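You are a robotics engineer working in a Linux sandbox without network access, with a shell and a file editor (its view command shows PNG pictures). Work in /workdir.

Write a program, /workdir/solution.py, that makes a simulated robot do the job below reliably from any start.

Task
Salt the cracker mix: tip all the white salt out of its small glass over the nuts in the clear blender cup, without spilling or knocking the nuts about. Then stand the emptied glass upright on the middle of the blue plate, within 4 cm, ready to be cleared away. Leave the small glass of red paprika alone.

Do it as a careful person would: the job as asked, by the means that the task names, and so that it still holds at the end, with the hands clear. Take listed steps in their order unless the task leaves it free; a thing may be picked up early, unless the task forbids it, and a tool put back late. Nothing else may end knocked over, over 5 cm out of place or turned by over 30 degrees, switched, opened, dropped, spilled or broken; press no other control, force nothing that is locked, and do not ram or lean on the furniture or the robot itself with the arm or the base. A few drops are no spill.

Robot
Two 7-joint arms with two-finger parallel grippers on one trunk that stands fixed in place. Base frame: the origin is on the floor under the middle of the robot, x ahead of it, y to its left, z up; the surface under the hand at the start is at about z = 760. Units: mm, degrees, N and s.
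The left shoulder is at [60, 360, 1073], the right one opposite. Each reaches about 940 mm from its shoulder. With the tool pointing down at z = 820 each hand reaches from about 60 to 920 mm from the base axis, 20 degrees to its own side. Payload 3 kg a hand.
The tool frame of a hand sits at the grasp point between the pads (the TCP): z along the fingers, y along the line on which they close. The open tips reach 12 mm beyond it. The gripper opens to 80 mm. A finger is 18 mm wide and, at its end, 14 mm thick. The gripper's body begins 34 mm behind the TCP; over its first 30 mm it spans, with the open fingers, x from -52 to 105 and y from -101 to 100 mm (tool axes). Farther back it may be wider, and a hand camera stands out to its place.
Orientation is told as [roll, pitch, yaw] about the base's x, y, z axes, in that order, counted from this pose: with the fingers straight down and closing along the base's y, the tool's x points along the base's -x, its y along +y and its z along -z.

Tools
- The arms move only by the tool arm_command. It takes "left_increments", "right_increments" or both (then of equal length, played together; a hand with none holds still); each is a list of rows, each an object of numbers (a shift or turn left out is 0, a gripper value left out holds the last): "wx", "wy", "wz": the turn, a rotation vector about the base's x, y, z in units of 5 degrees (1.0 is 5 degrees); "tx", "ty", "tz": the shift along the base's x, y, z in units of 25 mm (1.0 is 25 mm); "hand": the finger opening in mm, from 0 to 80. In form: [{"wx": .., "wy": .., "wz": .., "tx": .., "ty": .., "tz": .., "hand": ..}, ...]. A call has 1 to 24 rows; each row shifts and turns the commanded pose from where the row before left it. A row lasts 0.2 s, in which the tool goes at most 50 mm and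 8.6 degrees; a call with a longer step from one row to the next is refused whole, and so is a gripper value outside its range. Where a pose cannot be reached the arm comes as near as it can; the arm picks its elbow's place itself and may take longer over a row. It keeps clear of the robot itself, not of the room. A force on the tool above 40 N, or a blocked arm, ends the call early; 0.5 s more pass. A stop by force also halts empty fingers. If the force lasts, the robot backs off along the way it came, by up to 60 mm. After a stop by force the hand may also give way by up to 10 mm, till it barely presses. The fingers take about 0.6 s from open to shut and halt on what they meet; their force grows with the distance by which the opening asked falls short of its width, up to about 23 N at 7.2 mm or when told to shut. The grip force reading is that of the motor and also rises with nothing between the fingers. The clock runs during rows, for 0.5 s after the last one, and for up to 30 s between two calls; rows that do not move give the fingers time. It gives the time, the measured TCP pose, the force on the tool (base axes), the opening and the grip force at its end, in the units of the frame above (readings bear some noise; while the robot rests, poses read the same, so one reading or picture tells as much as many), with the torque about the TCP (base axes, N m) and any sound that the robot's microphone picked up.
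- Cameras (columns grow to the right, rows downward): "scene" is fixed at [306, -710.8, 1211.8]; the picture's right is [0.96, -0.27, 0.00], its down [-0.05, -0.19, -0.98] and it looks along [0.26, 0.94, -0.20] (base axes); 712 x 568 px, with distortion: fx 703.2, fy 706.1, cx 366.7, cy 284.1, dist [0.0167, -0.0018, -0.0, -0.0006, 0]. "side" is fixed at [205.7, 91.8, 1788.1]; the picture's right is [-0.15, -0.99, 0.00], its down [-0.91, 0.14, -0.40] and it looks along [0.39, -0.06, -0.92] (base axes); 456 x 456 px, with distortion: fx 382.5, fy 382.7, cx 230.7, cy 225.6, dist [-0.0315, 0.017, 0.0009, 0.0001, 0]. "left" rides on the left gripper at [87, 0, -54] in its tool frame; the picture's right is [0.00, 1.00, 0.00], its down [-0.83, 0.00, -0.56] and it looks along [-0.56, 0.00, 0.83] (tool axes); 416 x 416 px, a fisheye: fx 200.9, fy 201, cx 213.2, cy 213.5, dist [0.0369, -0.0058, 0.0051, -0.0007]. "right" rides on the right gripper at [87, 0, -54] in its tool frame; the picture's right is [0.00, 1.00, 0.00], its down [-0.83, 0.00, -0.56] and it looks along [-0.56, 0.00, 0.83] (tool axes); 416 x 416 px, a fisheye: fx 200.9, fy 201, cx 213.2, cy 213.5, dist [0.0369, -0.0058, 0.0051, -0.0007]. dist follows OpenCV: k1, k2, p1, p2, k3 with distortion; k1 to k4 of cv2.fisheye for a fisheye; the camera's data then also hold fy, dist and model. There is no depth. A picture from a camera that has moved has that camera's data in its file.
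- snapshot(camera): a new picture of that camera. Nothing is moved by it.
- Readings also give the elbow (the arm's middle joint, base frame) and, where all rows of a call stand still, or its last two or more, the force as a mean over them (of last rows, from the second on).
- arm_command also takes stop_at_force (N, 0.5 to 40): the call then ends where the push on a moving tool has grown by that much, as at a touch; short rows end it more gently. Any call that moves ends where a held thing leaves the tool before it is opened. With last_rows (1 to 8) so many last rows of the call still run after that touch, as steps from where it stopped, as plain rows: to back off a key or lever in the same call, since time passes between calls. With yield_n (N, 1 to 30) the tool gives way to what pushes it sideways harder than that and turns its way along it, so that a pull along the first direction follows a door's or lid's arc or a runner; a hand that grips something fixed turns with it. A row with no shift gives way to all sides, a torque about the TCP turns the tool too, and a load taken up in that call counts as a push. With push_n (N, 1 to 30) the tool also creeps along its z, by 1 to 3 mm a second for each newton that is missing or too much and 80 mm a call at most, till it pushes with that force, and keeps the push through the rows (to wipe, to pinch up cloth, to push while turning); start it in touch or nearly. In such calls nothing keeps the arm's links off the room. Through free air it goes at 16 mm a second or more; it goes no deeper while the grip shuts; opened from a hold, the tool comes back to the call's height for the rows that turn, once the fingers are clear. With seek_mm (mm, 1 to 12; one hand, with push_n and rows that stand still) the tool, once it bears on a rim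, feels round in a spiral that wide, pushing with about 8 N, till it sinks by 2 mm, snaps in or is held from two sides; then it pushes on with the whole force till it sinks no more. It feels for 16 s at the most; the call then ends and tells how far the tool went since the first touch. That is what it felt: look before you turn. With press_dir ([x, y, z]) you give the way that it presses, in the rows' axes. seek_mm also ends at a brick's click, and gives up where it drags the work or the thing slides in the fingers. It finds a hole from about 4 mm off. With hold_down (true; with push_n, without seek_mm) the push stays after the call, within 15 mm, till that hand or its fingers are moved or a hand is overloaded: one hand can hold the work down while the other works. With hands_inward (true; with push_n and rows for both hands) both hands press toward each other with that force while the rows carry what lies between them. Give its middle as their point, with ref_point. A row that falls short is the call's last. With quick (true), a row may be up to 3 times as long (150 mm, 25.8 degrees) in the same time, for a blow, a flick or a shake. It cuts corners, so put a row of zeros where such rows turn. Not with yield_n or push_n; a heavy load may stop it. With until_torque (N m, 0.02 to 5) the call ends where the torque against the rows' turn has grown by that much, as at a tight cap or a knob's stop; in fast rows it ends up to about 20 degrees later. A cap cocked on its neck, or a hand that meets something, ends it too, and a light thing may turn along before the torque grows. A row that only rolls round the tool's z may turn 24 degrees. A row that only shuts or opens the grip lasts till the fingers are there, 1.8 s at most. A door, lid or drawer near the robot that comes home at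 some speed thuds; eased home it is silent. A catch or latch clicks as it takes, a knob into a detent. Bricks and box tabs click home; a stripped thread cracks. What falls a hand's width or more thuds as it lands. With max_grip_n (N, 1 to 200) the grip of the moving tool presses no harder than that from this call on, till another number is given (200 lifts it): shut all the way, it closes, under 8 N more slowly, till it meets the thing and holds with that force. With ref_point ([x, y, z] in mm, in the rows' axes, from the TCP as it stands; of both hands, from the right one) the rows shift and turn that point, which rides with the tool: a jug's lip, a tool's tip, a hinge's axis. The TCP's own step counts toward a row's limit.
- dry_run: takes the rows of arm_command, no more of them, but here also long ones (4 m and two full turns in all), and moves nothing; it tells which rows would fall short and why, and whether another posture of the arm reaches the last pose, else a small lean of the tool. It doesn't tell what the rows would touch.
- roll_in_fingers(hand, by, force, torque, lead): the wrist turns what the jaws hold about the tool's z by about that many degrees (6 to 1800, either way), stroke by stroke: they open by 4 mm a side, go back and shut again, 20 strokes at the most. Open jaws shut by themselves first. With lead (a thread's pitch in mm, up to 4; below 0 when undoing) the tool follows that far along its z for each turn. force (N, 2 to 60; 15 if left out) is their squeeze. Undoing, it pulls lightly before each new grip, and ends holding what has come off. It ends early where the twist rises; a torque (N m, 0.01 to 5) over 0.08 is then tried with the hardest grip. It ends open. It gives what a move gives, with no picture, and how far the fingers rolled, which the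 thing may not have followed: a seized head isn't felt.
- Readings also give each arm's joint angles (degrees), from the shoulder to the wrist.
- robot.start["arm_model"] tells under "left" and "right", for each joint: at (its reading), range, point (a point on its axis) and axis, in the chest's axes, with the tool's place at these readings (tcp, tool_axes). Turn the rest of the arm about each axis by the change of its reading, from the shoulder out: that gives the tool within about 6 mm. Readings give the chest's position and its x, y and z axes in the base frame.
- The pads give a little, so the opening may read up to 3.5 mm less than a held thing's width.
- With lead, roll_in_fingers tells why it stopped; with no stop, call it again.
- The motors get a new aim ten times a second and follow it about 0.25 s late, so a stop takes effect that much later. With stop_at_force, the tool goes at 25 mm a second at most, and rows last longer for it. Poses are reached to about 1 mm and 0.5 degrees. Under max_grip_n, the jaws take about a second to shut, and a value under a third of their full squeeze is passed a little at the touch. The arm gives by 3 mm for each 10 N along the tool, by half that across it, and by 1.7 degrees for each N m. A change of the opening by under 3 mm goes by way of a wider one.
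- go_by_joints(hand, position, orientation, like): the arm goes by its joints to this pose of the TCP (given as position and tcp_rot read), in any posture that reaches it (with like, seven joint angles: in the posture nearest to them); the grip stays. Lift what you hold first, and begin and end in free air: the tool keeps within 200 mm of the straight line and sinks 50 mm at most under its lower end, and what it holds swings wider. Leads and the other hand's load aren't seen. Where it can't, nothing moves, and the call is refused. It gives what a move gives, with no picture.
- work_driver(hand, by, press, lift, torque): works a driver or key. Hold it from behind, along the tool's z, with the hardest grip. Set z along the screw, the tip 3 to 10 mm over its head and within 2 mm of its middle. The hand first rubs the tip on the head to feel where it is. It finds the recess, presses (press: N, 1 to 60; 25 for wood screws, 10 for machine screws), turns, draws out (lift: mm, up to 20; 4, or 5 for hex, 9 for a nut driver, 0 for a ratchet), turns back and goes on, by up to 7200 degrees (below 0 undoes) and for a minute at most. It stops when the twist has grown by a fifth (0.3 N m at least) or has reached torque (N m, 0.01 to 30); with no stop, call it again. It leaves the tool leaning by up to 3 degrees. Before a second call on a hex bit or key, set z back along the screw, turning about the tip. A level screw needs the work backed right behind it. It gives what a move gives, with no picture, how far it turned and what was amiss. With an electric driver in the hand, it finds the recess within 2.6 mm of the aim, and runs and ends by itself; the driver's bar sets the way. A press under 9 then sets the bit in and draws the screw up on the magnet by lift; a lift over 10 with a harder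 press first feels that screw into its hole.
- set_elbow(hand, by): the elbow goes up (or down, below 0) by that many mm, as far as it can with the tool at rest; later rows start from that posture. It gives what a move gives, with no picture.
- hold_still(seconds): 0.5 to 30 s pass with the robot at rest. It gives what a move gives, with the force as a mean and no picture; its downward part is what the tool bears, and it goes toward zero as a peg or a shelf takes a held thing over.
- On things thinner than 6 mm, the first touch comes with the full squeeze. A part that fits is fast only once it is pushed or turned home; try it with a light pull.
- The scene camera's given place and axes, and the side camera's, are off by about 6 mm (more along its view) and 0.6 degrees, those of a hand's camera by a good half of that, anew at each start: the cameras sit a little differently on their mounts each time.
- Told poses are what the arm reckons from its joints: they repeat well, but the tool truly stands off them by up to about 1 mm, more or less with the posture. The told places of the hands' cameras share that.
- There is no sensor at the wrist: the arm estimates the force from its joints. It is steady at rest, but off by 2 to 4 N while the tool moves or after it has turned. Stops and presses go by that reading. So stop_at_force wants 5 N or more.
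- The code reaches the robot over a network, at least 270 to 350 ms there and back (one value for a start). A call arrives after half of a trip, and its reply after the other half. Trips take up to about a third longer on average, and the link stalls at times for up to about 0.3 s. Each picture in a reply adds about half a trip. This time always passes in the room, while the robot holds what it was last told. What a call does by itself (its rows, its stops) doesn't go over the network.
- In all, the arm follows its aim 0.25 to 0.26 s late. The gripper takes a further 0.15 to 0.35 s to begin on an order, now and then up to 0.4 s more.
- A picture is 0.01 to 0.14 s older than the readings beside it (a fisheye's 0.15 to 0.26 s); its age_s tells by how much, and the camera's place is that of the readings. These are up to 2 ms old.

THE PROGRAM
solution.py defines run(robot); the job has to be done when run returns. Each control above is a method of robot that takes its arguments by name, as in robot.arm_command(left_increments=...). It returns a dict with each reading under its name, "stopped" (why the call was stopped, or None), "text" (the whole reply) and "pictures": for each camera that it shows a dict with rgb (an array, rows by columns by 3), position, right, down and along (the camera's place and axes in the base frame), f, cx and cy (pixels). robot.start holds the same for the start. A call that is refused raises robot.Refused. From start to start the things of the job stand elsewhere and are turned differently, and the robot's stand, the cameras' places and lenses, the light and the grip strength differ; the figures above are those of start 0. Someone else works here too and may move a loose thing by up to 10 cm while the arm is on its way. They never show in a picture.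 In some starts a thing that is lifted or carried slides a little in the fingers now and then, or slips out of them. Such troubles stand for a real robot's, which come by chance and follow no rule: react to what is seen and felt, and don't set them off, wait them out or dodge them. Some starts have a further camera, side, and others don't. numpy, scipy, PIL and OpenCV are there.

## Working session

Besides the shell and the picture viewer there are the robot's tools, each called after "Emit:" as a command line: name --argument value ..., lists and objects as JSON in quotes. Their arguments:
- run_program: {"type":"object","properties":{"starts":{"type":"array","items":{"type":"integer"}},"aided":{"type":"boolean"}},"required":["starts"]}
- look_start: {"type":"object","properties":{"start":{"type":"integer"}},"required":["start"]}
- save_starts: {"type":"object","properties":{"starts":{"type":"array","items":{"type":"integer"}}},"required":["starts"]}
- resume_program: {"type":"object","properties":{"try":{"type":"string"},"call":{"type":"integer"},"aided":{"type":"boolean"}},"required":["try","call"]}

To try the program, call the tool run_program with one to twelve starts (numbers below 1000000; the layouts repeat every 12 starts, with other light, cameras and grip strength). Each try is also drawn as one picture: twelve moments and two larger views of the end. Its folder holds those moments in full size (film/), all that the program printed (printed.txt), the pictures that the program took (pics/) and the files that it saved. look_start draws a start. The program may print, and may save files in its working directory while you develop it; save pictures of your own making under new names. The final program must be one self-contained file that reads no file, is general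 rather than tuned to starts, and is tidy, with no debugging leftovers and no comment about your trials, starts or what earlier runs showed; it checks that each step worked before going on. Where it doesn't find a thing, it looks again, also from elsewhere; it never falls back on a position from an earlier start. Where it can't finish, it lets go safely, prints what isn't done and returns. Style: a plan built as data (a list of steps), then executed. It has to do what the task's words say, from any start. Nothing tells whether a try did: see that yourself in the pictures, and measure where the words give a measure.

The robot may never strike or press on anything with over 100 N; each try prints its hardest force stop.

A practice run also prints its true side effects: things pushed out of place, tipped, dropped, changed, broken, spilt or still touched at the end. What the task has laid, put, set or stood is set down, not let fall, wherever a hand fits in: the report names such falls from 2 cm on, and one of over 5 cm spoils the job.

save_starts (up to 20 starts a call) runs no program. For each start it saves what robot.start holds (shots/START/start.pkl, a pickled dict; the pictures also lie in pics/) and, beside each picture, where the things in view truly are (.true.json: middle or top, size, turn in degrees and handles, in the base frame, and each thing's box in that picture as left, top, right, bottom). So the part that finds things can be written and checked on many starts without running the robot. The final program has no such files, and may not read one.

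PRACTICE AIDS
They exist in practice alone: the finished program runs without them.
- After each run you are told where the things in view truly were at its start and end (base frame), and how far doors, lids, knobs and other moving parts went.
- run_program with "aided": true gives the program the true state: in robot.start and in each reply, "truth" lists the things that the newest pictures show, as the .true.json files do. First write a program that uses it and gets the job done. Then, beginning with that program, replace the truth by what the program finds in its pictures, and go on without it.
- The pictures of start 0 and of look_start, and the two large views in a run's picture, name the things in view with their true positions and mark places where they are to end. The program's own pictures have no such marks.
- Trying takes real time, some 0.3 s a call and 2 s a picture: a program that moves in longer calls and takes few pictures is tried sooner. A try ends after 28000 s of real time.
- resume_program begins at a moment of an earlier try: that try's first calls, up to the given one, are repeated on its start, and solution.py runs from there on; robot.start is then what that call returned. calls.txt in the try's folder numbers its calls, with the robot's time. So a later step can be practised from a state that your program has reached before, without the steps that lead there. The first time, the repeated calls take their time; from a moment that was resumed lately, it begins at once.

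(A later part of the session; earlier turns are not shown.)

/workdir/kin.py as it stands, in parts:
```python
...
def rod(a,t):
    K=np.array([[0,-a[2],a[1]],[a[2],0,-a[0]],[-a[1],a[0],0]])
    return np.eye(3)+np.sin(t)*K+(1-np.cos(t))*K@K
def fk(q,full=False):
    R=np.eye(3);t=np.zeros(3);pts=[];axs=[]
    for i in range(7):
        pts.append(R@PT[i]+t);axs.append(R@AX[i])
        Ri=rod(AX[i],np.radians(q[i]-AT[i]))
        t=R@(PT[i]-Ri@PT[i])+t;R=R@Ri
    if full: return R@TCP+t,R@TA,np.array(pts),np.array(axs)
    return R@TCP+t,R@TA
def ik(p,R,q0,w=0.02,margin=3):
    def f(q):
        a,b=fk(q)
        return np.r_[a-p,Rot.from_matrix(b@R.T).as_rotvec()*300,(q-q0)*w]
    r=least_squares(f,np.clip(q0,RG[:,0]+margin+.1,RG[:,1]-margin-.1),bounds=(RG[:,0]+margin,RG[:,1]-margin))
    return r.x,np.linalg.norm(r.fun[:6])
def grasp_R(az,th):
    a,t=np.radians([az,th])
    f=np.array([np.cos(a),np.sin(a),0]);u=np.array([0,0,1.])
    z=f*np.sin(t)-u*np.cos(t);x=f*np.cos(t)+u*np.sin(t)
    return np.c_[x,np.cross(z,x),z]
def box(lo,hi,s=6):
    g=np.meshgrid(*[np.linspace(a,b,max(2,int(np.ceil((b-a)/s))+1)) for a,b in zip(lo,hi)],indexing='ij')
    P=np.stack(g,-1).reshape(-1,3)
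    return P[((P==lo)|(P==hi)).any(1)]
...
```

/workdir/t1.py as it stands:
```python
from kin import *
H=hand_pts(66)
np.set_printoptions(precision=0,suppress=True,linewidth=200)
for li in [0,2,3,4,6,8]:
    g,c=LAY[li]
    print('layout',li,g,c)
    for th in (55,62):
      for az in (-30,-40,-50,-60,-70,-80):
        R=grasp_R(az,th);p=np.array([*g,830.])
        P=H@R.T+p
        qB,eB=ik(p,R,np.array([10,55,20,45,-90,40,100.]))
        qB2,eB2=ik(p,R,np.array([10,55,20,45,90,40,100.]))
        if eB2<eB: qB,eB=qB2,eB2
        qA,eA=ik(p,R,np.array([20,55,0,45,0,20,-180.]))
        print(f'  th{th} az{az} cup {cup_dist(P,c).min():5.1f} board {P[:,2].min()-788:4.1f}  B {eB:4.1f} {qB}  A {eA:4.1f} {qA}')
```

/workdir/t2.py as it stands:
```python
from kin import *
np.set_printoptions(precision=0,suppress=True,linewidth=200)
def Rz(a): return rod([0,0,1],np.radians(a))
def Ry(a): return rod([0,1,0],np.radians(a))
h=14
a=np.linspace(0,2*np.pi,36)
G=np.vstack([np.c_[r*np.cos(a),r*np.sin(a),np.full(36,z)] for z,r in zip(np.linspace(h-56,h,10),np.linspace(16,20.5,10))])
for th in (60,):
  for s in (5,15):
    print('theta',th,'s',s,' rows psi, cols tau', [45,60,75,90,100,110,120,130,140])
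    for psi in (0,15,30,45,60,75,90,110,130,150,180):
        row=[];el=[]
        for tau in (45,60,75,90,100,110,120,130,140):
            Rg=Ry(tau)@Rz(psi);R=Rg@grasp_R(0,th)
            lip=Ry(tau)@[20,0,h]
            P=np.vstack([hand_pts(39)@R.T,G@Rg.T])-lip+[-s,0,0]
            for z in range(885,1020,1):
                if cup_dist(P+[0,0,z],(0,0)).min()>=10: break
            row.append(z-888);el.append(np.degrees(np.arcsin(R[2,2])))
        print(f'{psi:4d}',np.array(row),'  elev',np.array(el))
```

```bash
cd /workdir && cat > cam.py <<'E'
import numpy as np, cv2
from scipy.spatial.transform import Rotation as Rot
def project(pic,P):
    P=np.asarray(P,float);d=P-np.asarray(pic['position'])
    x=d@np.asarray(pic['right']);y=d@np.asarray(pic['down']);z=d@np.asarray(pic['along'])
    k=pic['dist']
    if pic['model']=='fisheye':
        r=np.hypot(x,y)+1e-9;t=np.arctan2(r,z);t2=t*t
        s=t*(1+t2*(k[0]+t2*(k[1]+t2*(k[2]+t2*k[3]))))/r
        u,v=x*s,y*s
    else:
        x=x/z;y=y/z;r2=x*x+y*y;s=1+r2*(k[0]+r2*(k[1]+r2*k[4]))
        u=x*s+2*k[2]*x*y+k[3]*(r2+2*x*x);v=y*s+k[2]*(r2+2*y*y)+2*k[3]*x*y
    return np.stack([pic['cx']+pic['f']*u,pic['cy']+pic['fy']*v],-1)
def toolR(rpy): return Rot.from_euler('xyz',rpy,degrees=True).as_matrix()@np.diag([-1.,1,-1])
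E
cat > t3.py <<'E'
from cam import *
import pickle
ims=[]
for s,hand in [(0,'left'),(0,'right'),(5,'right'),(10,'right'),(2,'right'),(9,'left')]:
    st=pickle.load(open(f'shots/{s}/start.pkl','rb'));pic=st['pictures']['scene']
    p=np.array(st[hand+'_position']);R=toolR(st[hand+'_tcp_rot'])
    c=project(pic,p+R@[10,0,-50]);sc=np.linalg.norm(p-pic['position'])/pic['f']*2.4
    im=cv2.warpAffine(pic['rgb'][:,:,::-1].copy(),np.array([[sc,0,300-sc*c[0]],[0,sc,250-sc*c[1]]]),(600,500),flags=cv2.INTER_CUBIC)
    def bx(C,col):
        U=(project(pic,p+C@R.T)-c)*sc+[300,250]
        for i in range(8):
            for b in (1,2,4):
                if not i&b: cv2.line(im,tuple(U[i].astype(int)),tuple(U[i|b].astype(int)),col,1)
    def cor(lo,hi): return np.array([[(lo,hi)[i>>k&1][k] for k in range(3)] for i in range(8)],float)
    bx(cor([-30,-101,-100],[30,100,-34]),(0,255,0))
    bx(cor([-52,-21,-84],[-29,21,-42]),(0,0,255))
    A=np.array([[0,1,0],[-.83,0,-.56],[-.56,0,.83]])
    bx(cor([-13]*3,[13]*3)@A+[87,0,-54],(0,255,255))
    for sg in (1,-1): bx(cor([-9,40*sg,-9],[9,54*sg,12]),(255,255,0))
    ims.append(im)
cv2.imwrite('v/z.png',np.vstack([np.hstack(ims[:3]),np.hstack(ims[3:])]))
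E
python3 t3.py
```

```text
(no output)
```

View /workdir/v/z.png

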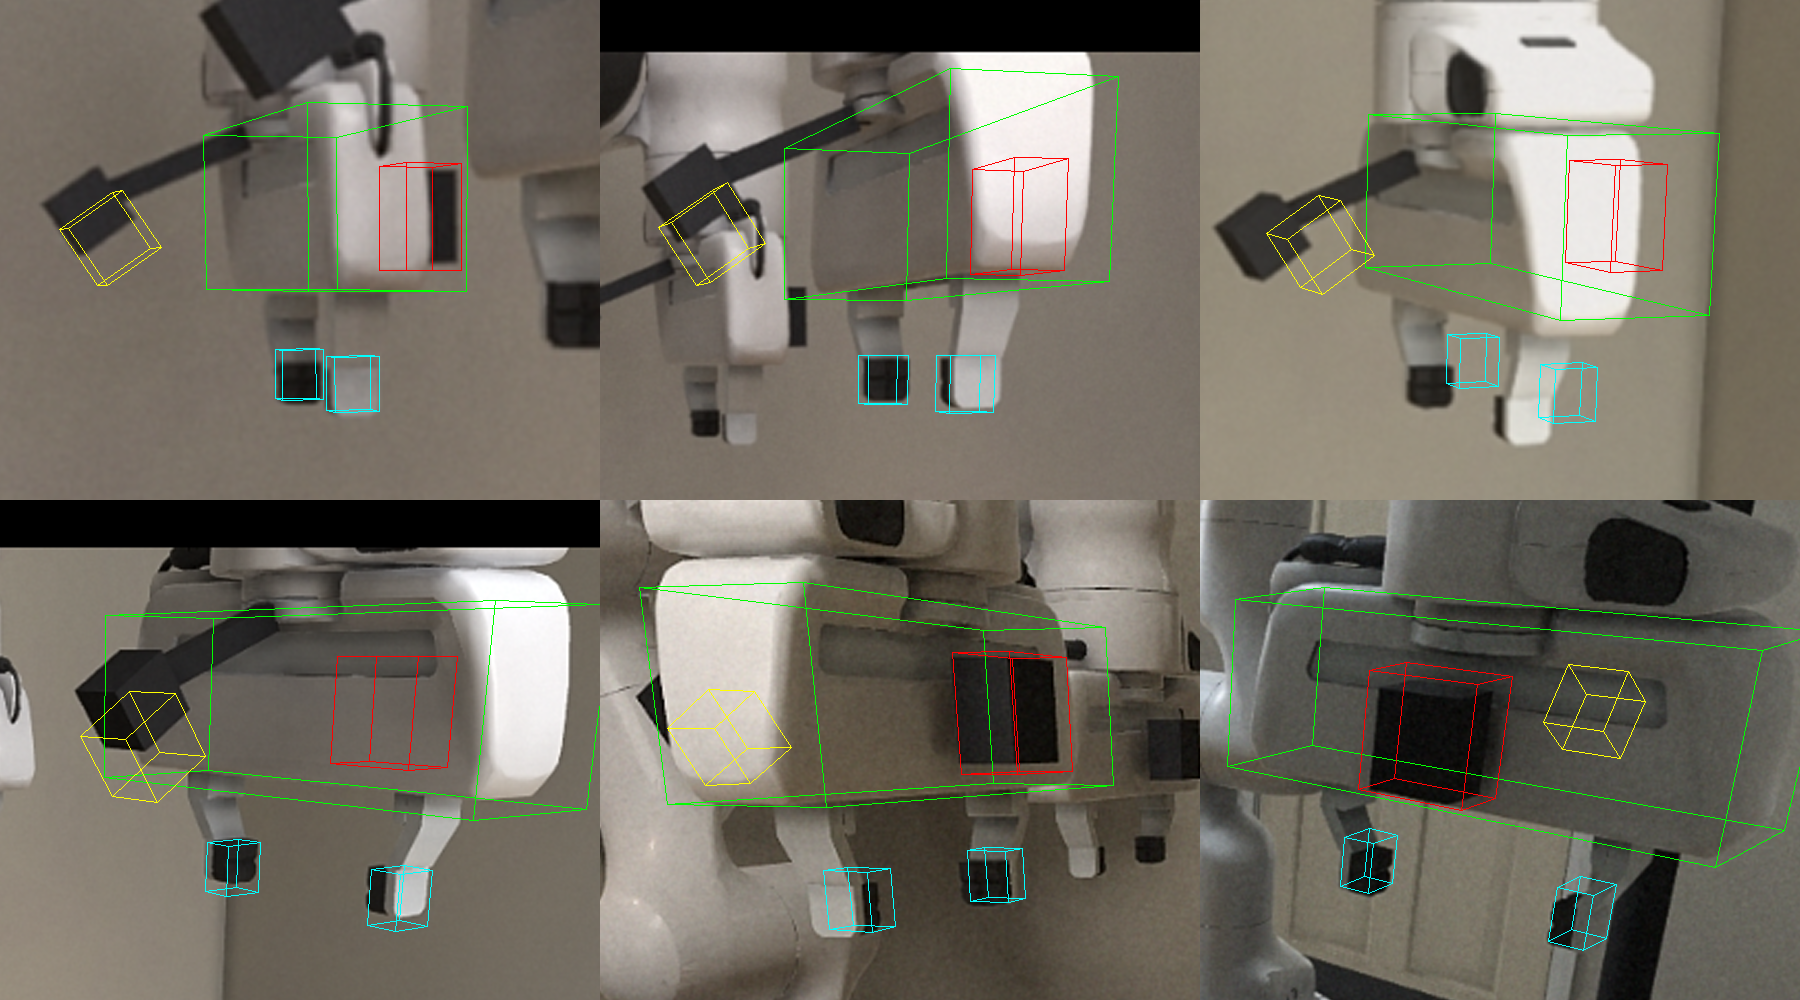

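```bash
cd /workdir && cat >> kin.py <<'E'
def hand_pts(w):
    h=w/2
    A=np.array([[0,1,0],[-.83,0,-.56],[-.56,0,.83]])
    return np.vstack([box([-22,-102,-105],[22,102,-34]),box([-52,-21,-84],[-22,21,-43]),box([-14,-14,-27],[14,14,1],4)@A+[87,0,-54],
      box([-4,-4,0],[4,4,1])+[70,0,-82],box([-4,-4,0],[4,4,1])+[55,0,-88],box([-4,-4,0],[4,4,1])+[40,0,-94],
      box([-9,h,-10],[9,h+14,12],4),box([-9,-h-14,-10],[9,-h,12],4),box([-10,h+6,-36],[10,h+26,-10],4),box([-10,-h-26,-36],[10,-h-6,-10],4),box([-45,-45,-260],[45,45,-100],12),box([-78,0,-155],[0,78,-110],12)])
def Rz(a): return rod([0,0,1],np.radians(a))
def Ry(a): return rod([0,1,0],np.radians(a))
E
sed -i 's/for th in (60,)/for th in (60,68)/; s/for s in (5,15)/for s in (0,10)/; s/for psi in .*/for psi in (0,20,30,40,50,60,75):/' t2.py; python3 t2.py; sed -i 's/for th in (55,62)/for th in (60,68)/; s/for az in (-30.*/for az in (-50,-55,-60,-65,-70):/; s/for li in .*/for li in [2,3,4]:/' t1.py; python3 t1.py | cut -c1-80
```

```text
theta 60 s 0  rows psi, cols tau [45, 60, 75, 90, 100, 110, 120, 130, 140]
   0 [47 35 21 11 11 11 11 11 11]   elev [-75. -90. -75. -60. -50. -40. -30. -20. -10.]
  20 [47 35 21 16 14 11 11 11 12]   elev [-68. -73. -66. -54. -46. -36. -27. -18.  -8.]
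  30 [47 35 23 20 18 15 13 14 19]   elev [-62. -64. -59. -49. -41. -32. -24. -15.  -6.]
  40 [47 35 26 23 21 18 21 25 28]   elev [-55. -56. -50. -42. -35. -27. -19. -11.  -2.]
  50 [47 35 28 26 29 33 36 38 38]   elev [-48. -47. -42. -34. -27. -21. -13.  -6.   1.]
  60 [47 35 33 46 54 58 58 55 51]   elev [-41. -39. -33. -26. -20. -14.  -7.  -1.   6.]
  75 [47 57 76 84 87 87 86 81 70]   elev [-31. -26. -20. -13.  -8.  -2.   3.   9.  14.]
theta 60 s 10  rows psi, cols tau [45, 60, 75, 90, 100, 110, 120, 130, 140]
   0 [47 32 19 11 11 11 11 11 11]   elev [-75. -90. -75. -60. -50. -40. -30. -20. -10.]
  20 [47 32 19 16 14 11 11 11 13]   elev [-68. -73. -66. -54. -46. -36. -27. -18.  -8.]
  30 [47 32 23 20 18 15 13 16 79]   elev [-62. -64. -59. -49. -41. -32. -24. -15.  -6.]
  40 [47 32 26 23 21 20 23 26 81]   elev [-55. -56. -50. -42. -35. -27. -19. -11.  -2.]
  50 [47 33 28 27 32 35 37 38 82]   elev [-48. -47. -42. -34. -27. -21. -13.  -6.   1.]
  60 [47 35 39 51 57 58 56 52 82]   elev [-41. -39. -33. -26. -20. -14.  -7.  -1.   6.]
  75 [49 64 77 84 87 87 85 77 82]   elev [-31. -26. -20. -13.  -8.  -2.   3.   9.  14.]
theta 68 s 0  rows psi, cols tau [45, 60, 75, 90, 100, 110, 120, 130, 140]
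   0 [47 35 21 11 11 11 11 11 11]   elev [-67. -82. -83. -68. -58. -48. -38. -28. -18.]
  20 [47 35 21 16 14 12 11 11 11]   elev [-62. -70. -70. -61. -52. -44. -35. -25. -16.]
  30 [47 35 22 20 18 16 13 11 12]   elev [-56. -62. -61. -53. -47. -39. -31. -22. -13.]
  40 [47 35 25 23 21 19 16 18 21]   elev [-50. -53. -52. -45. -39. -33. -25. -18. -10.]
  50 [47 35 28 25 23 25 28 30 31]   elev [-43. -45. -42. -37. -31. -26. -19. -12.  -6.]
  60 [47 35 30 38 44 47 48 47 43]   elev [-36. -36. -33. -28. -23. -18. -12.  -7.  -1.]
  75 [52 62 76 83 85 85 83 76 63]   elev [-26. -23. -19. -14. -10.  -6.  -1.   3.   8.]
theta 68 s 10  rows psi, cols tau [45, 60, 75, 90, 100, 110, 120, 130, 140]
   0 [47 32 19 11 11 11 11 11 11]   elev [-67. -82. -83. -68. -58. -48. -38. -28. -18.]
  20 [47 32 19 16 14 12 11 11 11]   elev [-62. -70. -70. -61. -52. -44. -35. -25. -16.]
  30 [47 32 22 20 18 16 13 11 14]   elev [-56. -62. -61. -53. -47. -39. -31. -22. -13.]
  40 [47 32 25 23 21 19 16 19 22]   elev [-50. -53. -52. -45. -39. -33. -25. -18. -10.]
  50 [47 33 28 25 24 27 29 30 31]   elev [-43. -45. -42. -37. -31. -26. -19. -12.  -6.]
  60 [47 35 33 43 46 48 47 44 41]   elev [-36. -36. -33. -28. -23. -18. -12.  -7.  -1.]
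  75 [56 67 77 83 85 85 81 69 76]   elev [-26. -23. -19. -14. -10.  -6.  -1.   3.   8.]
layout 2 (881, 53) (798, -49)
  th60 az-50 cup   1.7 board 18.5  B  0.0 [15. 71.  9. 54. 82. 22. 74.]  A 15.1 
  th60 az-55 cup  10.3 board 18.5  B  0.0 [15. 71.  8. 53. 79. 28. 74.]  A 32.7 
  th60 az-60 cup  19.2 board 18.5  B  0.0 [14. 72.  7. 50. 76. 34. 75.]  A 51.1 
  th60 az-65 cup  28.2 board 18.5  B  0.0 [13. 75.  6. 46. 72. 40. 77.]  A 70.2 
  th60 az-70 cup  37.2 board 18.5  B  0.0 [13. 78.  4. 40. 69. 47. 78.]  A 89.8 
  th68 az-50 cup   6.2 board  9.9  B  0.0 [11. 71. 15. 54. 95. 24. 57.]  A 31.1 
  th68 az-55 cup  15.1 board  9.9  B  0.0 [11. 72. 14. 53. 89. 30. 60.]  A 48.3 
  th68 az-60 cup  24.1 board  9.9  B  0.0 [10. 73. 13. 51. 84. 35. 63.]  A 66.4 
  th68 az-65 cup  33.3 board  9.9  B  0.0 [10. 76. 11. 47. 79. 41. 67.]  A 85.2 
  th68 az-70 cup  39.0 board  9.9  B  0.0 [10. 79.  9. 40. 75. 48. 70.]  A 104.5
layout 3 (823, -56) (798, -149)
  th60 az-50 cup   6.1 board 18.5  B  0.0 [23. 69. 13. 56. 89. 12. 68.]  A  0.0 
  th60 az-55 cup   8.8 board 18.5  B  0.0 [22. 69. 13. 57. 85. 18. 70.]  A  0.6 
  th60 az-60 cup  11.9 board 18.5  B  0.0 [21. 69. 12. 57. 81. 23. 71.]  A 17.8 
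  th60 az-65 cup  15.4 board 18.5  B  0.0 [21. 69. 10. 56. 78. 29. 72.]  A 35.9 
  th60 az-70 cup  19.2 board 18.5  B  0.0 [20. 71.  9. 54. 74. 35. 73.]  A 54.8 
  th68 az-50 cup   6.2 board  9.9  B  0.0 [ -5.  92.  62.  66. -12.  -9. 116.]  
  th68 az-55 cup   8.9 board  9.9  B  0.0 [ -7.  95.  67.  65. -19.  -3. 116.]  
  th68 az-60 cup  12.1 board  9.9  B  0.0 [17. 70. 17. 57. 93. 25. 55.]  A 33.8 
  th68 az-65 cup  15.6 board  9.9  B  0.0 [17. 71. 16. 56. 87. 31. 59.]  A 51.6 
  th68 az-70 cup  19.4 board  9.9  B  0.0 [17. 72. 15. 54. 82. 36. 62.]  A 70.1 
layout 4 (878, -9) (848, -99)
  th60 az-50 cup   3.3 board 18.5  B  0.0 [22. 78.  6. 41. 76. 20. 86.]  A 15.4 
  th60 az-55 cup   5.6 board 18.5  B  0.0 [21. 79.  5. 40. 74. 26. 85.]  A 31.1 
  th60 az-60 cup   8.4 board 18.5  B  0.0 [20. 81.  4. 37. 72. 32. 85.]  A 48.2 
  th60 az-65 cup  11.7 board 18.5  B  0.0 [  2.  96.  67.  34. -13.  30. 107.]  
  th60 az-70 cup  15.4 board 18.5  B  5.2 [  5.  95.  61.  27.  -3.  38. 100.]  
  th68 az-50 cup   3.3 board  9.9  B  0.0 [19. 79. 14. 41. 89. 20. 66.]  A 30.8 
  th68 az-55 cup   5.7 board  9.9  B  0.0 [18. 79. 13. 41. 85. 26. 69.]  A 46.4 
  th68 az-60 cup   8.6 board  9.9  B  0.0 [17. 81. 11. 38. 81. 32. 72.]  A 63.2 
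  th68 az-65 cup  11.9 board  9.9  B  0.0 [17. 86.  9. 30. 76. 39. 77.]  A 80.9 
  th68 az-70 cup  15.5 board  9.9  B  4.1 [ 5. 96. 61. 27. 11. 38. 88.]  A 99.4 
```

```bash
cd /workdir && cat > t4.py <<'E'
from kin import *
np.set_printoptions(precision=0,suppress=True,linewidth=200)
th=66;psi=40;h=14
for c in [(848,-99),(748,-49),(798,-149)]:
  for az in (-40,-55):
    print(c,az);q=np.array([18,75,10,50,80,30,72.])
    for tau,zl in [(0,80),(30,62),(60,38),(75,28),(90,25),(105,22),(120,20),(135,22)]:
        R=Ry(tau)@Rz(psi)@grasp_R(0,th);A=az-np.degrees(np.arctan2(R[1,2],R[0,2]))
        R=Rz(A)@R;p=np.array([*c,888+zl])+Rz(A)@([-5,0,0]-Ry(tau)@[20,0,h])
        q,e=ik(p,R,q);_,_,pts,_=fk(q,True)
        print('  ',tau,'A%5.0f'%A,p,'err %.1f'%e,q,'wrist',pts[4],'elbow',pts[3])
E
python3 t4.py
```

```text
(848, -99) -40
   0 A  -80 [844. -74. 954.] err 0.0 [27. 64. 12. 51. 88.  2. 79.] wrist [ 649.  -24. 1054.] elbow [ 336.  198. 1139.]
   30 A  -96 [851. -70. 948.] err 0.0 [ 41.  65. -22.  53.  55.  25. 110.] wrist [ 665.    7. 1048.] elbow [ 321.  175. 1138.]
   60 A -130 [866. -78. 936.] err 6.5 [26. 77.  6. 27.  4. 41. 92.] wrist [ 698.   27. 1053.] elbow [ 349.  209. 1064.]
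   75 A -150 [868. -87. 932.] err 8.5 [25. 78. 10. 27.  0. 37. 68.] wrist [ 695.   24. 1039.] elbow [ 348.  207. 1058.]
   90 A -165 [866. -94. 933.] err 0.3 [25. 80. 14. 27. -1. 29. 47.] wrist [ 691.   19. 1018.] elbow [ 346.  205. 1048.]
   105 A -174 [861. -98. 933.] err 1.3 [28. 92. 18.  9.  0. 25. 27.] wrist [675.  15. 984.] elbow [325. 192. 981.]
   120 A -180 [855. -99. 932.] err 5.2 [ 34.  95. -22.   9.  63.  14.  -6.] wrist [656. -10. 956.] elbow [334. 215. 970.]
   135 A -183 [849. -99. 934.] err 4.1 [ 35.  93.  -0.   9.  89.   5. -63.] wrist [640. -39. 976.] elbow [317. 184. 975.]
(848, -99) -55
   0 A  -95 [850. -74. 954.] err 0.0 [24. 63. 10. 54. 81. 20. 80.] wrist [ 674.   26. 1052.] elbow [ 345.  219. 1146.]
   30 A -111 [858. -72. 948.] err 0.0 [ 32.  69. -13.  42.  53.  36.  96.] wrist [ 694.   34. 1059.] elbow [ 343.  203. 1113.]
   60 A -145 [870. -84. 936.] err 19.9 [21. 77. 19. 27.  1. 44. 73.] wrist [ 706.   43. 1058.] elbow [ 353.  216. 1066.]
   75 A -165 [871. -93. 932.] err 20.2 [21. 79. 22. 27. -0. 41. 48.] wrist [ 703.   38. 1045.] elbow [ 352.  214. 1060.]
   90 A -180 [867. -99. 933.] err 10.1 [20. 81. 27. 27. -0. 35. 25.] wrist [ 699.   33. 1028.] elbow [ 350.  212. 1053.]
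   105 A -189 [ 861. -101.  933.] err 0.0 [23. 88. 35. 16.  3. 31.  1.] wrist [ 691.   28. 1002.] elbow [ 335.  194. 1014.]
   120 A -195 [ 855. -101.  932.] err 4.7 [ 28.  92.  10.   9.  49.  27. -29.] wrist [676.  17. 984.] elbow [329. 200. 979.]
   135 A -198 [849. -99. 934.] err 12.0 [ 30.  93.   3.   9.  84.  25. -64.] wrist [671.  10. 978.] elbow [329. 203. 976.]
(748, -49) -40
   0 A  -80 [744. -24. 954.] err 0.0 [ 38.  39.  -8.  89. 143.  17.  37.] wrist [ 587.   38. 1102.] elbow [ 275.  210. 1268.]
   30 A  -96 [751. -20. 948.] err 0.0 [ 57.  44. -31.  90.  86.  19.  78.] wrist [ 571.   20. 1077.] elbow [ 245.  157. 1249.]
   60 A -130 [766. -28. 936.] err 0.0 [ 57.  50. -35.  84.  66.  28.  55.] wrist [ 594.   23. 1073.] elbow [ 255.  148. 1227.]
   75 A -150 [768. -37. 932.] err 0.0 [ 54.  50. -30.  83.  67.  24.  29.] wrist [ 593.   15. 1062.] elbow [ 262.  152. 1224.]
   90 A -165 [766. -44. 933.] err 0.0 [ 50.  48. -22.  83.  78.  15.  -5.] wrist [ 583.    2. 1055.] elbow [ 268.  161. 1227.]
   105 A -174 [761. -48. 933.] err 0.0 [ 53.  49. -25.  82. 111.  15. -49.] wrist [ 581.  -10. 1062.] elbow [ 262.  152. 1224.]
   120 A -180 [755. -49. 932.] err 0.0 [ 61.  51. -38.  86. 143.  25. -84.] wrist [ 576.    3. 1058.] elbow [ 242.  133. 1220.]
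   135 A -183 [749. -49. 934.] err 0.2 [  43.   43.  -15.   90.  161.   33. -128.] wrist [ 583.   43. 1055.] elbow [ 276.  190. 1250.]
(748, -49) -55
   0 A  -95 [750. -24. 954.] err 0.0 [ 16.  40.  15.  90. 112.  22.  46.] wrist [ 604.   74. 1094.] elbow [ 307.  265. 1265.]
   30 A -111 [758. -22. 948.] err 0.0 [35. 40. -7. 88. 70. 22. 69.] wrist [ 598.   54. 1087.] elbow [ 286.  216. 1260.]
   60 A -145 [770. -34. 936.] err 0.0 [ 37.  45. -11.  82.  50.  28.  46.] wrist [ 618.   48. 1080.] elbow [ 294.  204. 1239.]
   75 A -165 [771. -43. 932.] err 0.0 [33. 46. -4. 82. 49. 24. 20.] wrist [ 615.   42. 1070.] elbow [ 301.  211. 1235.]
   90 A -180 [767. -49. 933.] err 0.0 [ 25.  45.   8.  84.  54.  16. -11.] wrist [ 603.   36. 1062.] elbow [ 311.  231. 1237.]
   105 A -189 [761. -51. 933.] err 0.0 [  9.  49.  31.  85.  67.   5. -51.] wrist [ 598.   31. 1063.] elbow [ 334.  272. 1227.]
   120 A -195 [755. -51. 932.] err 0.0 [   8.   48.   30.   82.  109.   13. -103.] wrist [ 616.   50. 1078.] elbow [ 335.  278. 1229.]
   135 A -198 [749. -49. 934.] err 0.0 [   6.   47.   28.   88.  128.   29. -131.] wrist [ 616.   84. 1057.] elbow [ 335.  292. 1236.]
(798, -149) -40
   0 A  -80 [ 794. -124.  954.] err 0.0 [ 32.  62.  12.  52. 109.  -3.  60.] wrist [ 613.  -73. 1078.] elbow [ 318.  176. 1151.]
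   30 A  -96 [ 801. -120.  948.] err 0.0 [ 53.  62. -31.  62.  65.  23. 109.] wrist [ 614.  -44. 1048.] elbow [ 283.  137. 1157.]
   60 A -130 [ 816. -128.  936.] err 0.0 [ 47.  71. -34.  44.  50.  38.  82.] wrist [ 648.  -39. 1058.] elbow [ 311.  155. 1112.]
   75 A -150 [ 818. -137.  932.] err 0.0 [ 46.  73. -31.  42.  48.  35.  58.] wrist [ 647.  -44. 1044.] elbow [ 315.  157. 1100.]
   90 A -165 [ 816. -144.  933.] err 0.0 [ 46.  70. -24.  48.  50.  23.  32.] wrist [ 633.  -52. 1025.] elbow [ 308.  151. 1112.]
   105 A -174 [ 811. -148.  933.] err 0.0 [ 42.  68. -10.  52.  54.   8.   2.] wrist [ 614.  -66. 1002.] elbow [ 309.  153. 1118.]
   120 A -180 [ 805. -149.  932.] err 0.0 [ 24.  71.  29.  56.  26. -13. -16.] wrist [599. -67. 967.] elbow [ 339.  193. 1105.]
   135 A -183 [ 799. -149.  934.] err 0.0 [ 16.  81.  44.  56.  -7. -25. -12.] wrist [597. -53. 911.] elbow [ 353.  215. 1061.]
(798, -149) -55
   0 A  -95 [ 800. -124.  954.] err 0.0 [26. 59. 15. 61. 87. 13. 72.] wrist [ 630.  -26. 1063.] elbow [ 331.  205. 1170.]
   30 A -111 [ 808. -122.  948.] err 0.0 [ 39.  61. -13.  56.  55.  29.  94.] wrist [ 644.  -18. 1061.] elbow [ 315.  174. 1157.]
   60 A -145 [ 820. -134.  936.] err 1.3 [30. 76.  4. 27. 15. 45. 76.] wrist [ 676.  -11. 1060.] elbow [ 340.  191. 1067.]
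   75 A -165 [ 821. -143.  932.] err 1.8 [27. 78. 16. 27.  3. 41. 53.] wrist [ 674.  -14. 1046.] elbow [ 339.  190. 1061.]
   90 A -180 [ 817. -149.  933.] err 0.0 [30. 89. 19.  9.  4. 41. 30.] wrist [ 663.  -14. 1026.] elbow [ 321.  177. 1000.]
   105 A -189 [ 811. -151.  933.] err 12.1 [ 36.  92. -30.   9.  68.  34.   3.] wrist [ 652.  -26. 1001.] elbow [340. 211. 993.]
   120 A -195 [ 805. -151.  932.] err 21.0 [ 37.  94. -31.   9.  88.  25. -26.] wrist [640. -39. 977.] elbow [334. 206. 983.]
   135 A -198 [ 799. -149.  934.] err 26.9 [ 36.  93.  -3.   9.  91.  19. -64.] wrist [632. -51. 976.] elbow [315. 181. 974.]
```

```bash
cd /workdir && cat > solution.py <<'E'
import numpy as np, pickle
from scipy.spatial.transform import Rotation as Rot

SHOULDER=np.array([60,360,1073.])
TH=66; H=14
def Rz(a): return Rot.from_euler('z',a,degrees=True).as_matrix()
def aim(az,down,roll=0):
    a,e=np.radians([az,down])
    f=np.array([np.cos(a),np.sin(a),0]);u=np.array([0,0,1.])
    z=f*np.cos(e)-u*np.sin(e);x=f*np.sin(e)+u*np.cos(e)
    return np.c_[x,np.cross(z,x),z]@Rz(roll)
FLIP=np.diag([-1.,1,-1])
class A:
    def __init__(s,robot):
        s.r=robot;s.last=robot.start;s.truth={};s.log=[];s.note(robot.start)
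    def note(s,r,tag=None):
        s.last=r
        for t in r.get('truth',[]) or []:
            if 'centre' in t: s.truth[t['name']]=t
        if tag: print(tag,'t',r['clock'],r['left_position'],r['left_tcp_rot'],'q',r['left_joint angles'],'w',r['left_grip_width'],r['left_grip_force'],'F',r['left_wrist_force'],r['stopped'],list(r.get('pictures',{})))
    def pose(s):
        return np.array(s.last['left_position']),Rot.from_euler('xyz',s.last['left_tcp_rot'],degrees=True).as_matrix()@FLIP
    def rows(s,poses,mm=30,deg=7,hand=None):
        p,R=s.pose();rows=[]
        for q,Q in poses:
            d=q-p;w=np.degrees(Rot.from_matrix(Q@R.T).as_rotvec())
            n=max(1,int(np.ceil(max(np.linalg.norm(d)/mm,np.linalg.norm(w)/deg))))
            row=dict(zip(('tx','ty','tz','wx','wy','wz'),map(float,np.r_[d/n/25,w/n/5])))
            if hand is not None: row['hand']=hand
            rows+=[row]*n;p,R=q,Q
        return rows
    def go(s,tag,poses,mm=30,deg=7,hand=None,**k):
        rows=s.rows(poses,mm,deg,hand)
        for i in range(0,len(rows),24):
            s.note(s.r.arm_command(left_increments=rows[i:i+24],**k),tag)
        p,R=s.pose();print('    miss',np.round(p-poses[-1][0],1),round(np.degrees(Rot.from_matrix(R@poses[-1][1].T).magnitude()),1))
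    def snap(s,tag,*cams):
        for c in cams:
            r=s.r.snapshot(camera=c)
            if not s.log: print('SNAP',list(r),r['text'])
            s.log.append((tag,c,r))
            for t in r.get('truth',[]) or []:
                if 'centre' in t: s.truth[t['name']]=t
        print('    ',tag,'glass',s.truth.get('salt glass'))
def run(robot):
    a=A(robot)
    g=np.array(a.truth['salt glass']['centre']);c=np.array(a.truth['blender cup']['centre'])
    R=aim(-50,45);p=np.array([c[0]-60,c[1]+170,1020])
    r=robot.go_by_joints(hand='left',position=p.tolist(),orientation=Rot.from_matrix(R@FLIP).as_euler('xyz',degrees=True).tolist(),like=[20,45,5,85,75,25,80])
    a.note(r,'look');print(r['text'])
    a.snap('look','left')
    R=aim(-62,90-TH);P=np.array([g[0],g[1],844-H]);f=np.array([R[0,2],R[1,2],0]);f/=np.linalg.norm(f)
    a.go('pre1',[(P-45*f+[0,0,90],R)]);print(a.last['text'])
    a.go('pre2',[(P-45*f+[0,0,8],R)],hand=62,mm=20)
    a.go('in',[(P,R)],mm=10)
    a.snap('in','left','scene')
    a.note(robot.arm_command(left_increments=[{'hand':0}]),'shut')
    a.snap('shut','left')
    a.go('lift',[(P+[0,0,110],R)],mm=15)
    a.snap('lift','left')
    u=R.T@[0,0,1]
    az=np.degrees(np.arctan2(c[1]-SHOULDER[1],c[0]-SHOULDER[0]))-18
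    def pour(down,roll,zl):
        Q=aim(az,down,roll);U=Q@u;hd=np.array([U[0],U[1],0]);hd/=np.linalg.norm(hd)
        tau=np.arccos(U[2]);lip=H*U+20*(hd*np.cos(tau)-np.array([0,0,1])*np.sin(tau))
        print('      tau',round(np.degrees(tau)))
        return np.array([c[0],c[1],888+zl])-8*hd-lip,Q
    a.go('over',[pour(30,35,62)],mm=20)
    a.snap('over','left','scene')
    for d,ro,zl in [(35,70,38),(35,90,30),(35,105,27),(35,120,25),(33,135,22),(29,150,20),(21,165,20)]:
        a.go('pour%d'%ro,[pour(d,ro,zl)],deg=4)
        a.snap('pour%d'%ro,'left','scene')
    a.go('back',[pour(*x) for x in [(29,150,24),(35,120,28),(35,90,34),(35,70,42),(30,35,66)]]+[(np.array([c[0]-20,c[1]+30,965]),aim(az,90-TH))])
    a.snap('back','left','scene')
    pickle.dump(a.log,open('log.pkl','wb'))
E
```

```text
(no output)
```

Emit:
run_program --starts '[8]' --aided true

```text
start 8: the program ran to its end; ended at 47 s after 39 calls; force stops 0; side effects: salt glass is still touched; picture: runs/002_start8/film.png
truly, at the start (base frame, mm): salt glass middle [796.0, -5.0, 816.0], turned 54.0 degrees; blender cup middle [798.0, -99.0, 838.0], turned -90.0 degrees; side plate top [512.0, 59.0, 766.0], turned -23.0 degrees; macadamia nut middle [804.0, -136.0, 871.0], turned 177.0 degrees; macadamia nut middle [770.0, -121.0, 861.0], turned 117.0 degrees; macadamia nut middle [788.0, -131.0, 862.0], turned 95.0 degrees; macadamia nut middle [768.0, -97.0, 867.0], turned 6.0 degrees; macadamia nut middle [782.0, -111.0, 859.0], turned 166.0 degrees; macadamia nut middle [824.0, -130.0, 870.0], turned 39.0 degrees; macadamia nut middle [802.0, -116.0, 862.0], turned 25.0 degrees; macadamia nut middle [774.0, -81.0, 865.0], turned 160.0 degrees; macadamia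 nut middle [791.0, -94.0, 860.0], turned 30.0 degrees; macadamia nut middle [813.0, -133.0, 855.0], turned 1.0 degrees; macadamia nut middle [822.0, -110.0, 868.0], turned -2.0 degrees; macadamia nut middle [821.0, -93.0, 868.0], turned -2.0 degrees; macadamia nut middle [809.0, -97.0, 857.0], turned 50.0 degrees
truly, at the end (base frame, mm): salt glass middle [778.0, -69.0, 954.0], turned 69.0 degrees; blender cup middle [798.0, -99.0, 838.0], turned -90.0 degrees; side plate top [512.0, 59.0, 766.0], turned -23.0 degrees; macadamia nut middle [774.0, -80.0, 865.0], turned 161.0 degrees; macadamia nut middle [768.0, -97.0, 866.0], turned 6.0 degrees; macadamia nut middle [803.0, -64.0, 864.0], turned 174.0 degrees; macadamia nut middle [786.0, -67.0, 860.0], turned 24.0 degrees; macadamia nut middle [821.0, -93.0, 868.0], turned -2.0 degrees; macadamia nut middle [791.0, -94.0, 860.0], turned 29.0 degrees; macadamia nut middle [808.0, -82.0, 860.0], turned 39.0 degrees; macadamia nut middle [792.0, -77.0, 853.0], turned 10.0 degrees; macadamia nut middle [822.0, -69.0, 861.0], turned -33.0 degrees; macadamia nut middle [822.0, -110.0, 868.0], turned -2.0 degrees; macadamia nut middle [782.0, -112.0, 859.0], turned 165.0 degrees; macadamia nut middle [809.0, -97.0, 857.0], turned 49.0 degrees; macadamia nut middle [803.0, -117.0, 862.0], turned 30.0 degrees
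 10.4] w 39.1 32.7 F [2.3, -0.4, 0.0] None []
    miss [-0.2  0.3  0.7] 0.4
     pour90 glass {'name': 'salt glass', 'centre': [834.0, -85.0, 932.0], 'size': [41.0, 40.0, 56.0], 'yaw': -8.0, 'tilt': 77, 'foot_top_z': [903.0, 961.0]}
      tau 88
pour105 t 26.2 [819.6, -93.7, 933.8] [-54.5, -12.0, 31.6] q [39.2, 60.4, -11.7, 60.2, 80.8, 19.6, -5.8] w 39.1 32.9 F [2.6, -0.9, 0.5] None []
    miss [-0.7  0.5 -0.6] 0.5
     pour105 glass {'name': 'salt glass', 'centre': [832.0, -91.0, 934.0], 'size': [41.0, 40.0, 56.0], 'yaw': -69.0, 'tilt': 88, 'foot_top_z': [909.0, 959.0]}
      tau 98
pour120 t 28.8 [817.5, -98.8, 934.8] [-50.9, -24.1, 21.9] q [39.4, 60.5, -11.4, 60.0, 78.6, 19.1, -18.8] w 39.1 32.8 F [3.3, 0.0, -0.9] None []
    miss [ 0.5 -0.9  0. ] 0.2
     pour120 glass {'name': 'salt glass', 'centre': [831.0, -98.0, 937.0], 'size': [41.0, 40.0, 56.0], 'yaw': -111.0, 'tilt': 99, 'foot_top_z': [908.0, 967.0]}
      tau 109
pour135 t 31.4 [812.7, -100.3, 934.0] [-47.0, -36.4, 11.1] q [37.7, 59.4, -7.2, 61.1, 81.6, 16.9, -40.0] w 39.1 32.6 F [3.2, -0.1, 1.1] None []
    miss [-0.1  0.5  0.6] 0.4
     pour135 glass {'name': 'salt glass', 'centre': [825.0, -103.0, 938.0], 'size': [41.0, 40.0, 56.0], 'yaw': -132.0, 'tilt': 109, 'foot_top_z': [903.0, 973.0]}
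      tau 120
pour150 t 33.9 [807.5, -102.5, 933.6] [-42.3, -49.3, 0.3] q [34.2, 58.8, -0.2, 61.3, 91.2, 13.8, -68.8] w 39.1 32.6 F [3.8, -1.6, 1.0] None []
    miss [-0.3 -0.3  1.3] 0.2
     pour150 glass {'name': 'salt glass', 'centre': [818.0, -107.0, 940.0], 'size': [41.0, 40.0, 56.0], 'yaw': -145.0, 'tilt': 120, 'foot_top_z': [901.0, 978.0]}
      tau 133
pour165 t 36.8 [802.4, -101.6, 930.6] [-34.4, -64.3, -12.8] q [29.6, 58.0, 6.1, 61.7, 114.0, 15.4, -110.8] w 39.1 33.0 F [1.8, -2.1, 1.1] None []
    miss [ 0.4 -0.2 -1.6] 0.2
     pour165 glass {'name': 'salt glass', 'centre': [810.0, -108.0, 940.0], 'size': [41.0, 40.0, 56.0], 'yaw': -156.0, 'tilt': 133, 'foot_top_z': [900.0, 981.0]}
      tau 120
      tau 98
      tau 77
      tau 61
      tau 32
back t 44.2 [806.8, -74.1, 956.6] [-36.7, 54.0, 87.1] q [34.3, 52.6, -3.8, 68.4, 97.5, 17.6, 52.5] w 38.4 30.6 F [1.5, 0.0, 0.5] None []
back t 45.8 [777.7, -67.9, 964.9] [-0.5, 65.9, 129.5] q [30.1, 46.1, 2.8, 76.7, 114.1, 16.9, 55.3] w 38.4 30.5 F [0.4, 2.8, 0.3] None []
    miss [-0.3  1.1 -0.1] 0.3
     back glass {'name': 'salt glass', 'centre': [778.0, -69.0, 954.0], 'size': [41.0, 40.0, 56.0], 'yaw': 69.0, 'tilt': 1, 'foot_top_z': [925.0, 983.0]}
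```

```bash
cd /workdir && ls runs/002_start8 runs/002_start8/pics | head -30; head -c 5500 runs/002_start8/printed.txt
```

```text
runs/002_start8:
calls.txt
film
film.png
log.pkl
pics
printed.txt
solution.py

runs/002_start8/pics:
000_left.json
000_left.png
000_right.json
000_right.png
000_scene.json
000_scene.png
000_side.json
000_side.png
002_left.json
002_left.png
007_left.json
007_left.png
008_scene.json
008_scene.png
010_left.json
010_left.png
012_left.json
012_left.png
015_left.json
015_left.png
look t 3.0 [737.9, 70.8, 1020.3] [-0.2, 45.2, 129.8] q [34.7, 24.7, -12.7, 103.3, 69.1, 24.2, 96.8] w 80.0 0.0 F [1.2, 1.3, 3.0] None []
clock: 3.0
left_position: [737.9, 70.8, 1020.3]
left_tcp_rot: [-0.2, 45.2, 129.8]
left_wrist_force: [1.2, 1.3, 3.0]
left_torque: [-0.14, 0.48, -0.16]
left_grip_width: 80.0
left_grip_force: 0.0
left_joint angles: [34.7, 24.7, -12.7, 103.3, 69.1, 24.2, 96.8]
left_elbow: [239.0, 257.9, 1325.8]
right_position: [631.5, -253.7, 1192.8]
right_tcp_rot: [0.0, 0.0, 0.0]
right_wrist_force: [4.1, 1.0, -1.5]
right_torque: [0.03, 0.42, 0.08]
right_grip_width: 80.0
right_grip_force: 0.1
right_joint angles: [5.9, 3.3, 4.8, 96.5, -0.3, 80.2, 10.8]
right_elbow: [158.9, -343.1, 1384.0]
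chest position: [0.0, 0.1, 1073.1]
chest axes: [[1.0, -0.0001, 0.0], [0.0001, 1.0, 0.0], [0.0, 0.0, 1.0]]
SNAP ['stopped', 'text', 'taken', 'truth', 'pictures'] taken
     look glass {'name': 'salt glass', 'centre': [796.0, -5.0, 816.0], 'size': [41.0, 40.0, 56.0], 'yaw': 54.0, 'tilt': 0, 'foot_top_z': [788.0, 844.0]}
pre1 t 5.2 [775.2, 36.2, 919.0] [0.0, 65.6, 118.1] q [21.4, 42.2, -1.8, 90.2, 104.7, 39.6, 52.2] w 80.0 0.0 F [1.8, 1.3, 1.4] None []
    miss [ 0.3  1.5 -1. ] 0.4
clock: 5.2
left_position: [775.2, 36.2, 919.0]
left_tcp_rot: [0.0, 65.6, 118.1]
left_wrist_force: [1.8, 1.3, 1.4]
left_torque: [-0.17, 0.19, -0.4]
left_grip_width: 80.0
left_grip_force: 0.0
left_joint angles: [21.4, 42.2, -1.8, 90.2, 104.7, 39.6, 52.2]
left_elbow: [314.9, 263.0, 1251.9]
right_position: [631.7, -253.5, 1192.6]
right_tcp_rot: [0.0, 0.0, 0.0]
right_wrist_force: [0.8, -0.6, -2.1]
right_torque: [0.07, -0.02, 0.02]
right_grip_width: 80.0
right_grip_force: 0.0
right_joint angles: [5.9, 3.3, 4.8, 96.5, -0.3, 80.2, 10.8]
right_elbow: [158.9, -343.1, 1384.0]
left joints allow a turn about the tool's z of: [260.0, -60.0]
chest position: [0.1, 0.1, 1073.1]
chest axes: [[1.0, 0.0, -0.0001], [0.0, 1.0, 0.0], [0.0001, 0.0, 1.0]]
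pre2 t 7.1 [774.7, 33.5, 838.9] [0.3, 66.2, 118.1] q [19.8, 51.5, 0.0, 85.6, 109.6, 41.0, 44.7] w 61.9 0.1 F [1.4, 0.9, 0.9] None []
    miss [-0.2 -1.2  0.9] 0.3
in t 8.9 [795.6, -5.2, 829.7] [0.4, 66.1, 118.2] q [22.5, 58.4, 0.2, 74.7, 107.5, 37.7, 49.7] w 61.9 0.1 F [1.4, -0.5, 0.3] None []
    miss [-0.4 -0.2 -0.3] 0.3
     in glass {'name': 'salt glass', 'centre': [796.0, -5.0, 816.0], 'size': [41.0, 40.0, 56.0], 'yaw': 54.0, 'tilt': 0, 'foot_top_z': [788.0, 844.0]}
shut t 11.8 [795.6, -5.1, 829.5] [0.5, 66.1, 118.3] q [22.4, 58.4, 0.2, 74.7, 107.6, 37.7, 49.6] w 39.1 33.2 F [1.7, -0.4, 0.0] None []
     shut glass {'name': 'salt glass', 'centre': [795.0, -5.0, 816.0], 'size': [41.0, 40.0, 56.0], 'yaw': 54.0, 'tilt': 1, 'foot_top_z': [788.0, 845.0]}
lift t 14.7 [795.5, -4.6, 939.7] [-0.6, 65.9, 117.3] q [24.5, 46.0, -2.2, 81.5, 101.6, 36.7, 58.8] w 39.1 33.0 F [1.8, 2.8, -0.4] None []
    miss [-0.5  0.4 -0.3] 0.3
     lift glass {'name': 'salt glass', 'centre': [796.0, -4.0, 927.0], 'size': [41.0, 40.0, 56.0], 'yaw': 54.0, 'tilt': 1, 'foot_top_z': [898.0, 955.0]}
      tau 32
over t 17.1 [822.3, -77.5, 948.8] [-45.0, 45.5, 75.6] q [35.9, 57.0, -7.5, 63.1, 91.5, 18.8, 50.1] w 39.1 32.1 F [4.0, 0.0, 0.4] None []
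    miss [ 0.4 -0.4  0.2] 0.4
     over glass {'name': 'salt glass', 'centre': [827.0, -73.0, 937.0], 'size': [41.0, 40.0, 56.0], 'yaw': 51.0, 'tilt': 32, 'foot_top_z': [901.0, 974.0]}
      tau 61
pour70 t 20.6 [824.2, -83.8, 935.9] [-53.6, 16.1, 52.2] q [38.4, 59.8, -11.6, 60.8, 80.4, 19.7, 28.7] w 39.1 33.0 F [1.3, 0.7, 1.0] None []
    miss [ 0.2  0.2 -0.7] 0.5
     pour70 glass {'name': 'salt glass', 'centre': [834.0, -78.0, 930.0], 'size': [41.0, 40.0, 56.0], 'yaw': 27.0, 'tilt': 62, 'foot_top_z': [898.0, 962.0]}
      tau 77
pour90 t 23.6 [822.5, -89.7, 934.9] [-54.6, 0.0, 40.0] q [39.8, 60.5, -13.7, 60.1, 80.4, 21.0, 10.4] w 39.1 32.7 F [2.3, -0.4, 0.0] None []
    miss [-0.2  0.3  0.7] 0.4
     pour90 glass {'name': 'salt glass', 'centre': [834.0, -85.0, 932.0], 'size': [41.0, 40.0, 56.0], 'yaw': -8.0, 'tilt': 77, 'foot_top_z': [903.0, 961.0]}
      tau 88
pour105 t 26.2 [819.6, -93.7, 933.8] [-54.5, -12.0, 31.6] q [39.2, 60.4, -11.7, 60.2, 80.8, 19.6, -5.8] w 39.1 32.9 F [2.6, -0.9, 0.5] None []
    miss [-0.7  0.5 -0.6] 0.5
     pour105 glass {'name': 'salt glass', 'centre': [832.0, -91.0, 934.0], 'size': [41.0, 40.0, 56.0], 'yaw': -69.0, 'tilt': 88, 'foot_top_z': [909.0, 959.0]}
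      tau 98
pour120 t 28.8 [817.5, -98.8, 934.8] [-50.9, -24.1, 21.9] q [39.4, 60.5, -11.4, 60.0, 78.6, 19.1, -18.8] w 39.1 32.8 F [3.3, 0.0, -0.9] None []
    miss [ 0.5 -0.9  0. ] 0.2
     pour120 glass {'name': 'salt glass', 'centre': [831.0, -98.0, 937.0], 'size': [41.0, 40.0, 56.0], 'yaw': -111.0, 'tilt': 99, 'foot_top_z': [908.0, 967.0]}
      tau 109
pour135 t 31.4 [812.7, -100.3, 934.0] [-47.0, -36.4, 11.1] q [37.7, 59.4, -7.2, 61.1, 81.6, 16.9, -40.0] w 39.1 32.6 F [3.2, -0.1, 1.1] None []
    miss [-0.1  0.5  0.6] 0.4
     pour135 glass {'name': 'salt glass', 'centre': [825.0, -103.0, 938.0], 'size': [41.0, 40.0, 56.0], 'yaw': -132.0, 'tilt': 109, 'foot_top_z': [903.0, 973.0]}
      tau 120
pour150 t 33.9 [807.5, -102.5, 933.6] [-42.3, -49.3, 0.3] q [34.2, 58.8, -0.2, 61.3, 91.2, 13.8, -68.8] w 39.1 32.6 F [3.8, -1.6, 1.0] None []
    miss [-0.3 -0.3  1.3] 0.2
     pour150 glass {'name': 'salt glass', 'centre': [818.0, -107.0, 940.0], 'size': [41.0, 40.0, 56.0], 'yaw': -145.0, 'tilt': 120, 'foot_top_z': [901.0, 978.0]}
      tau 133
pour165 t 36.8 [802.4, -101.6, 930.6] [-34.4, -64.3, -12.8
```

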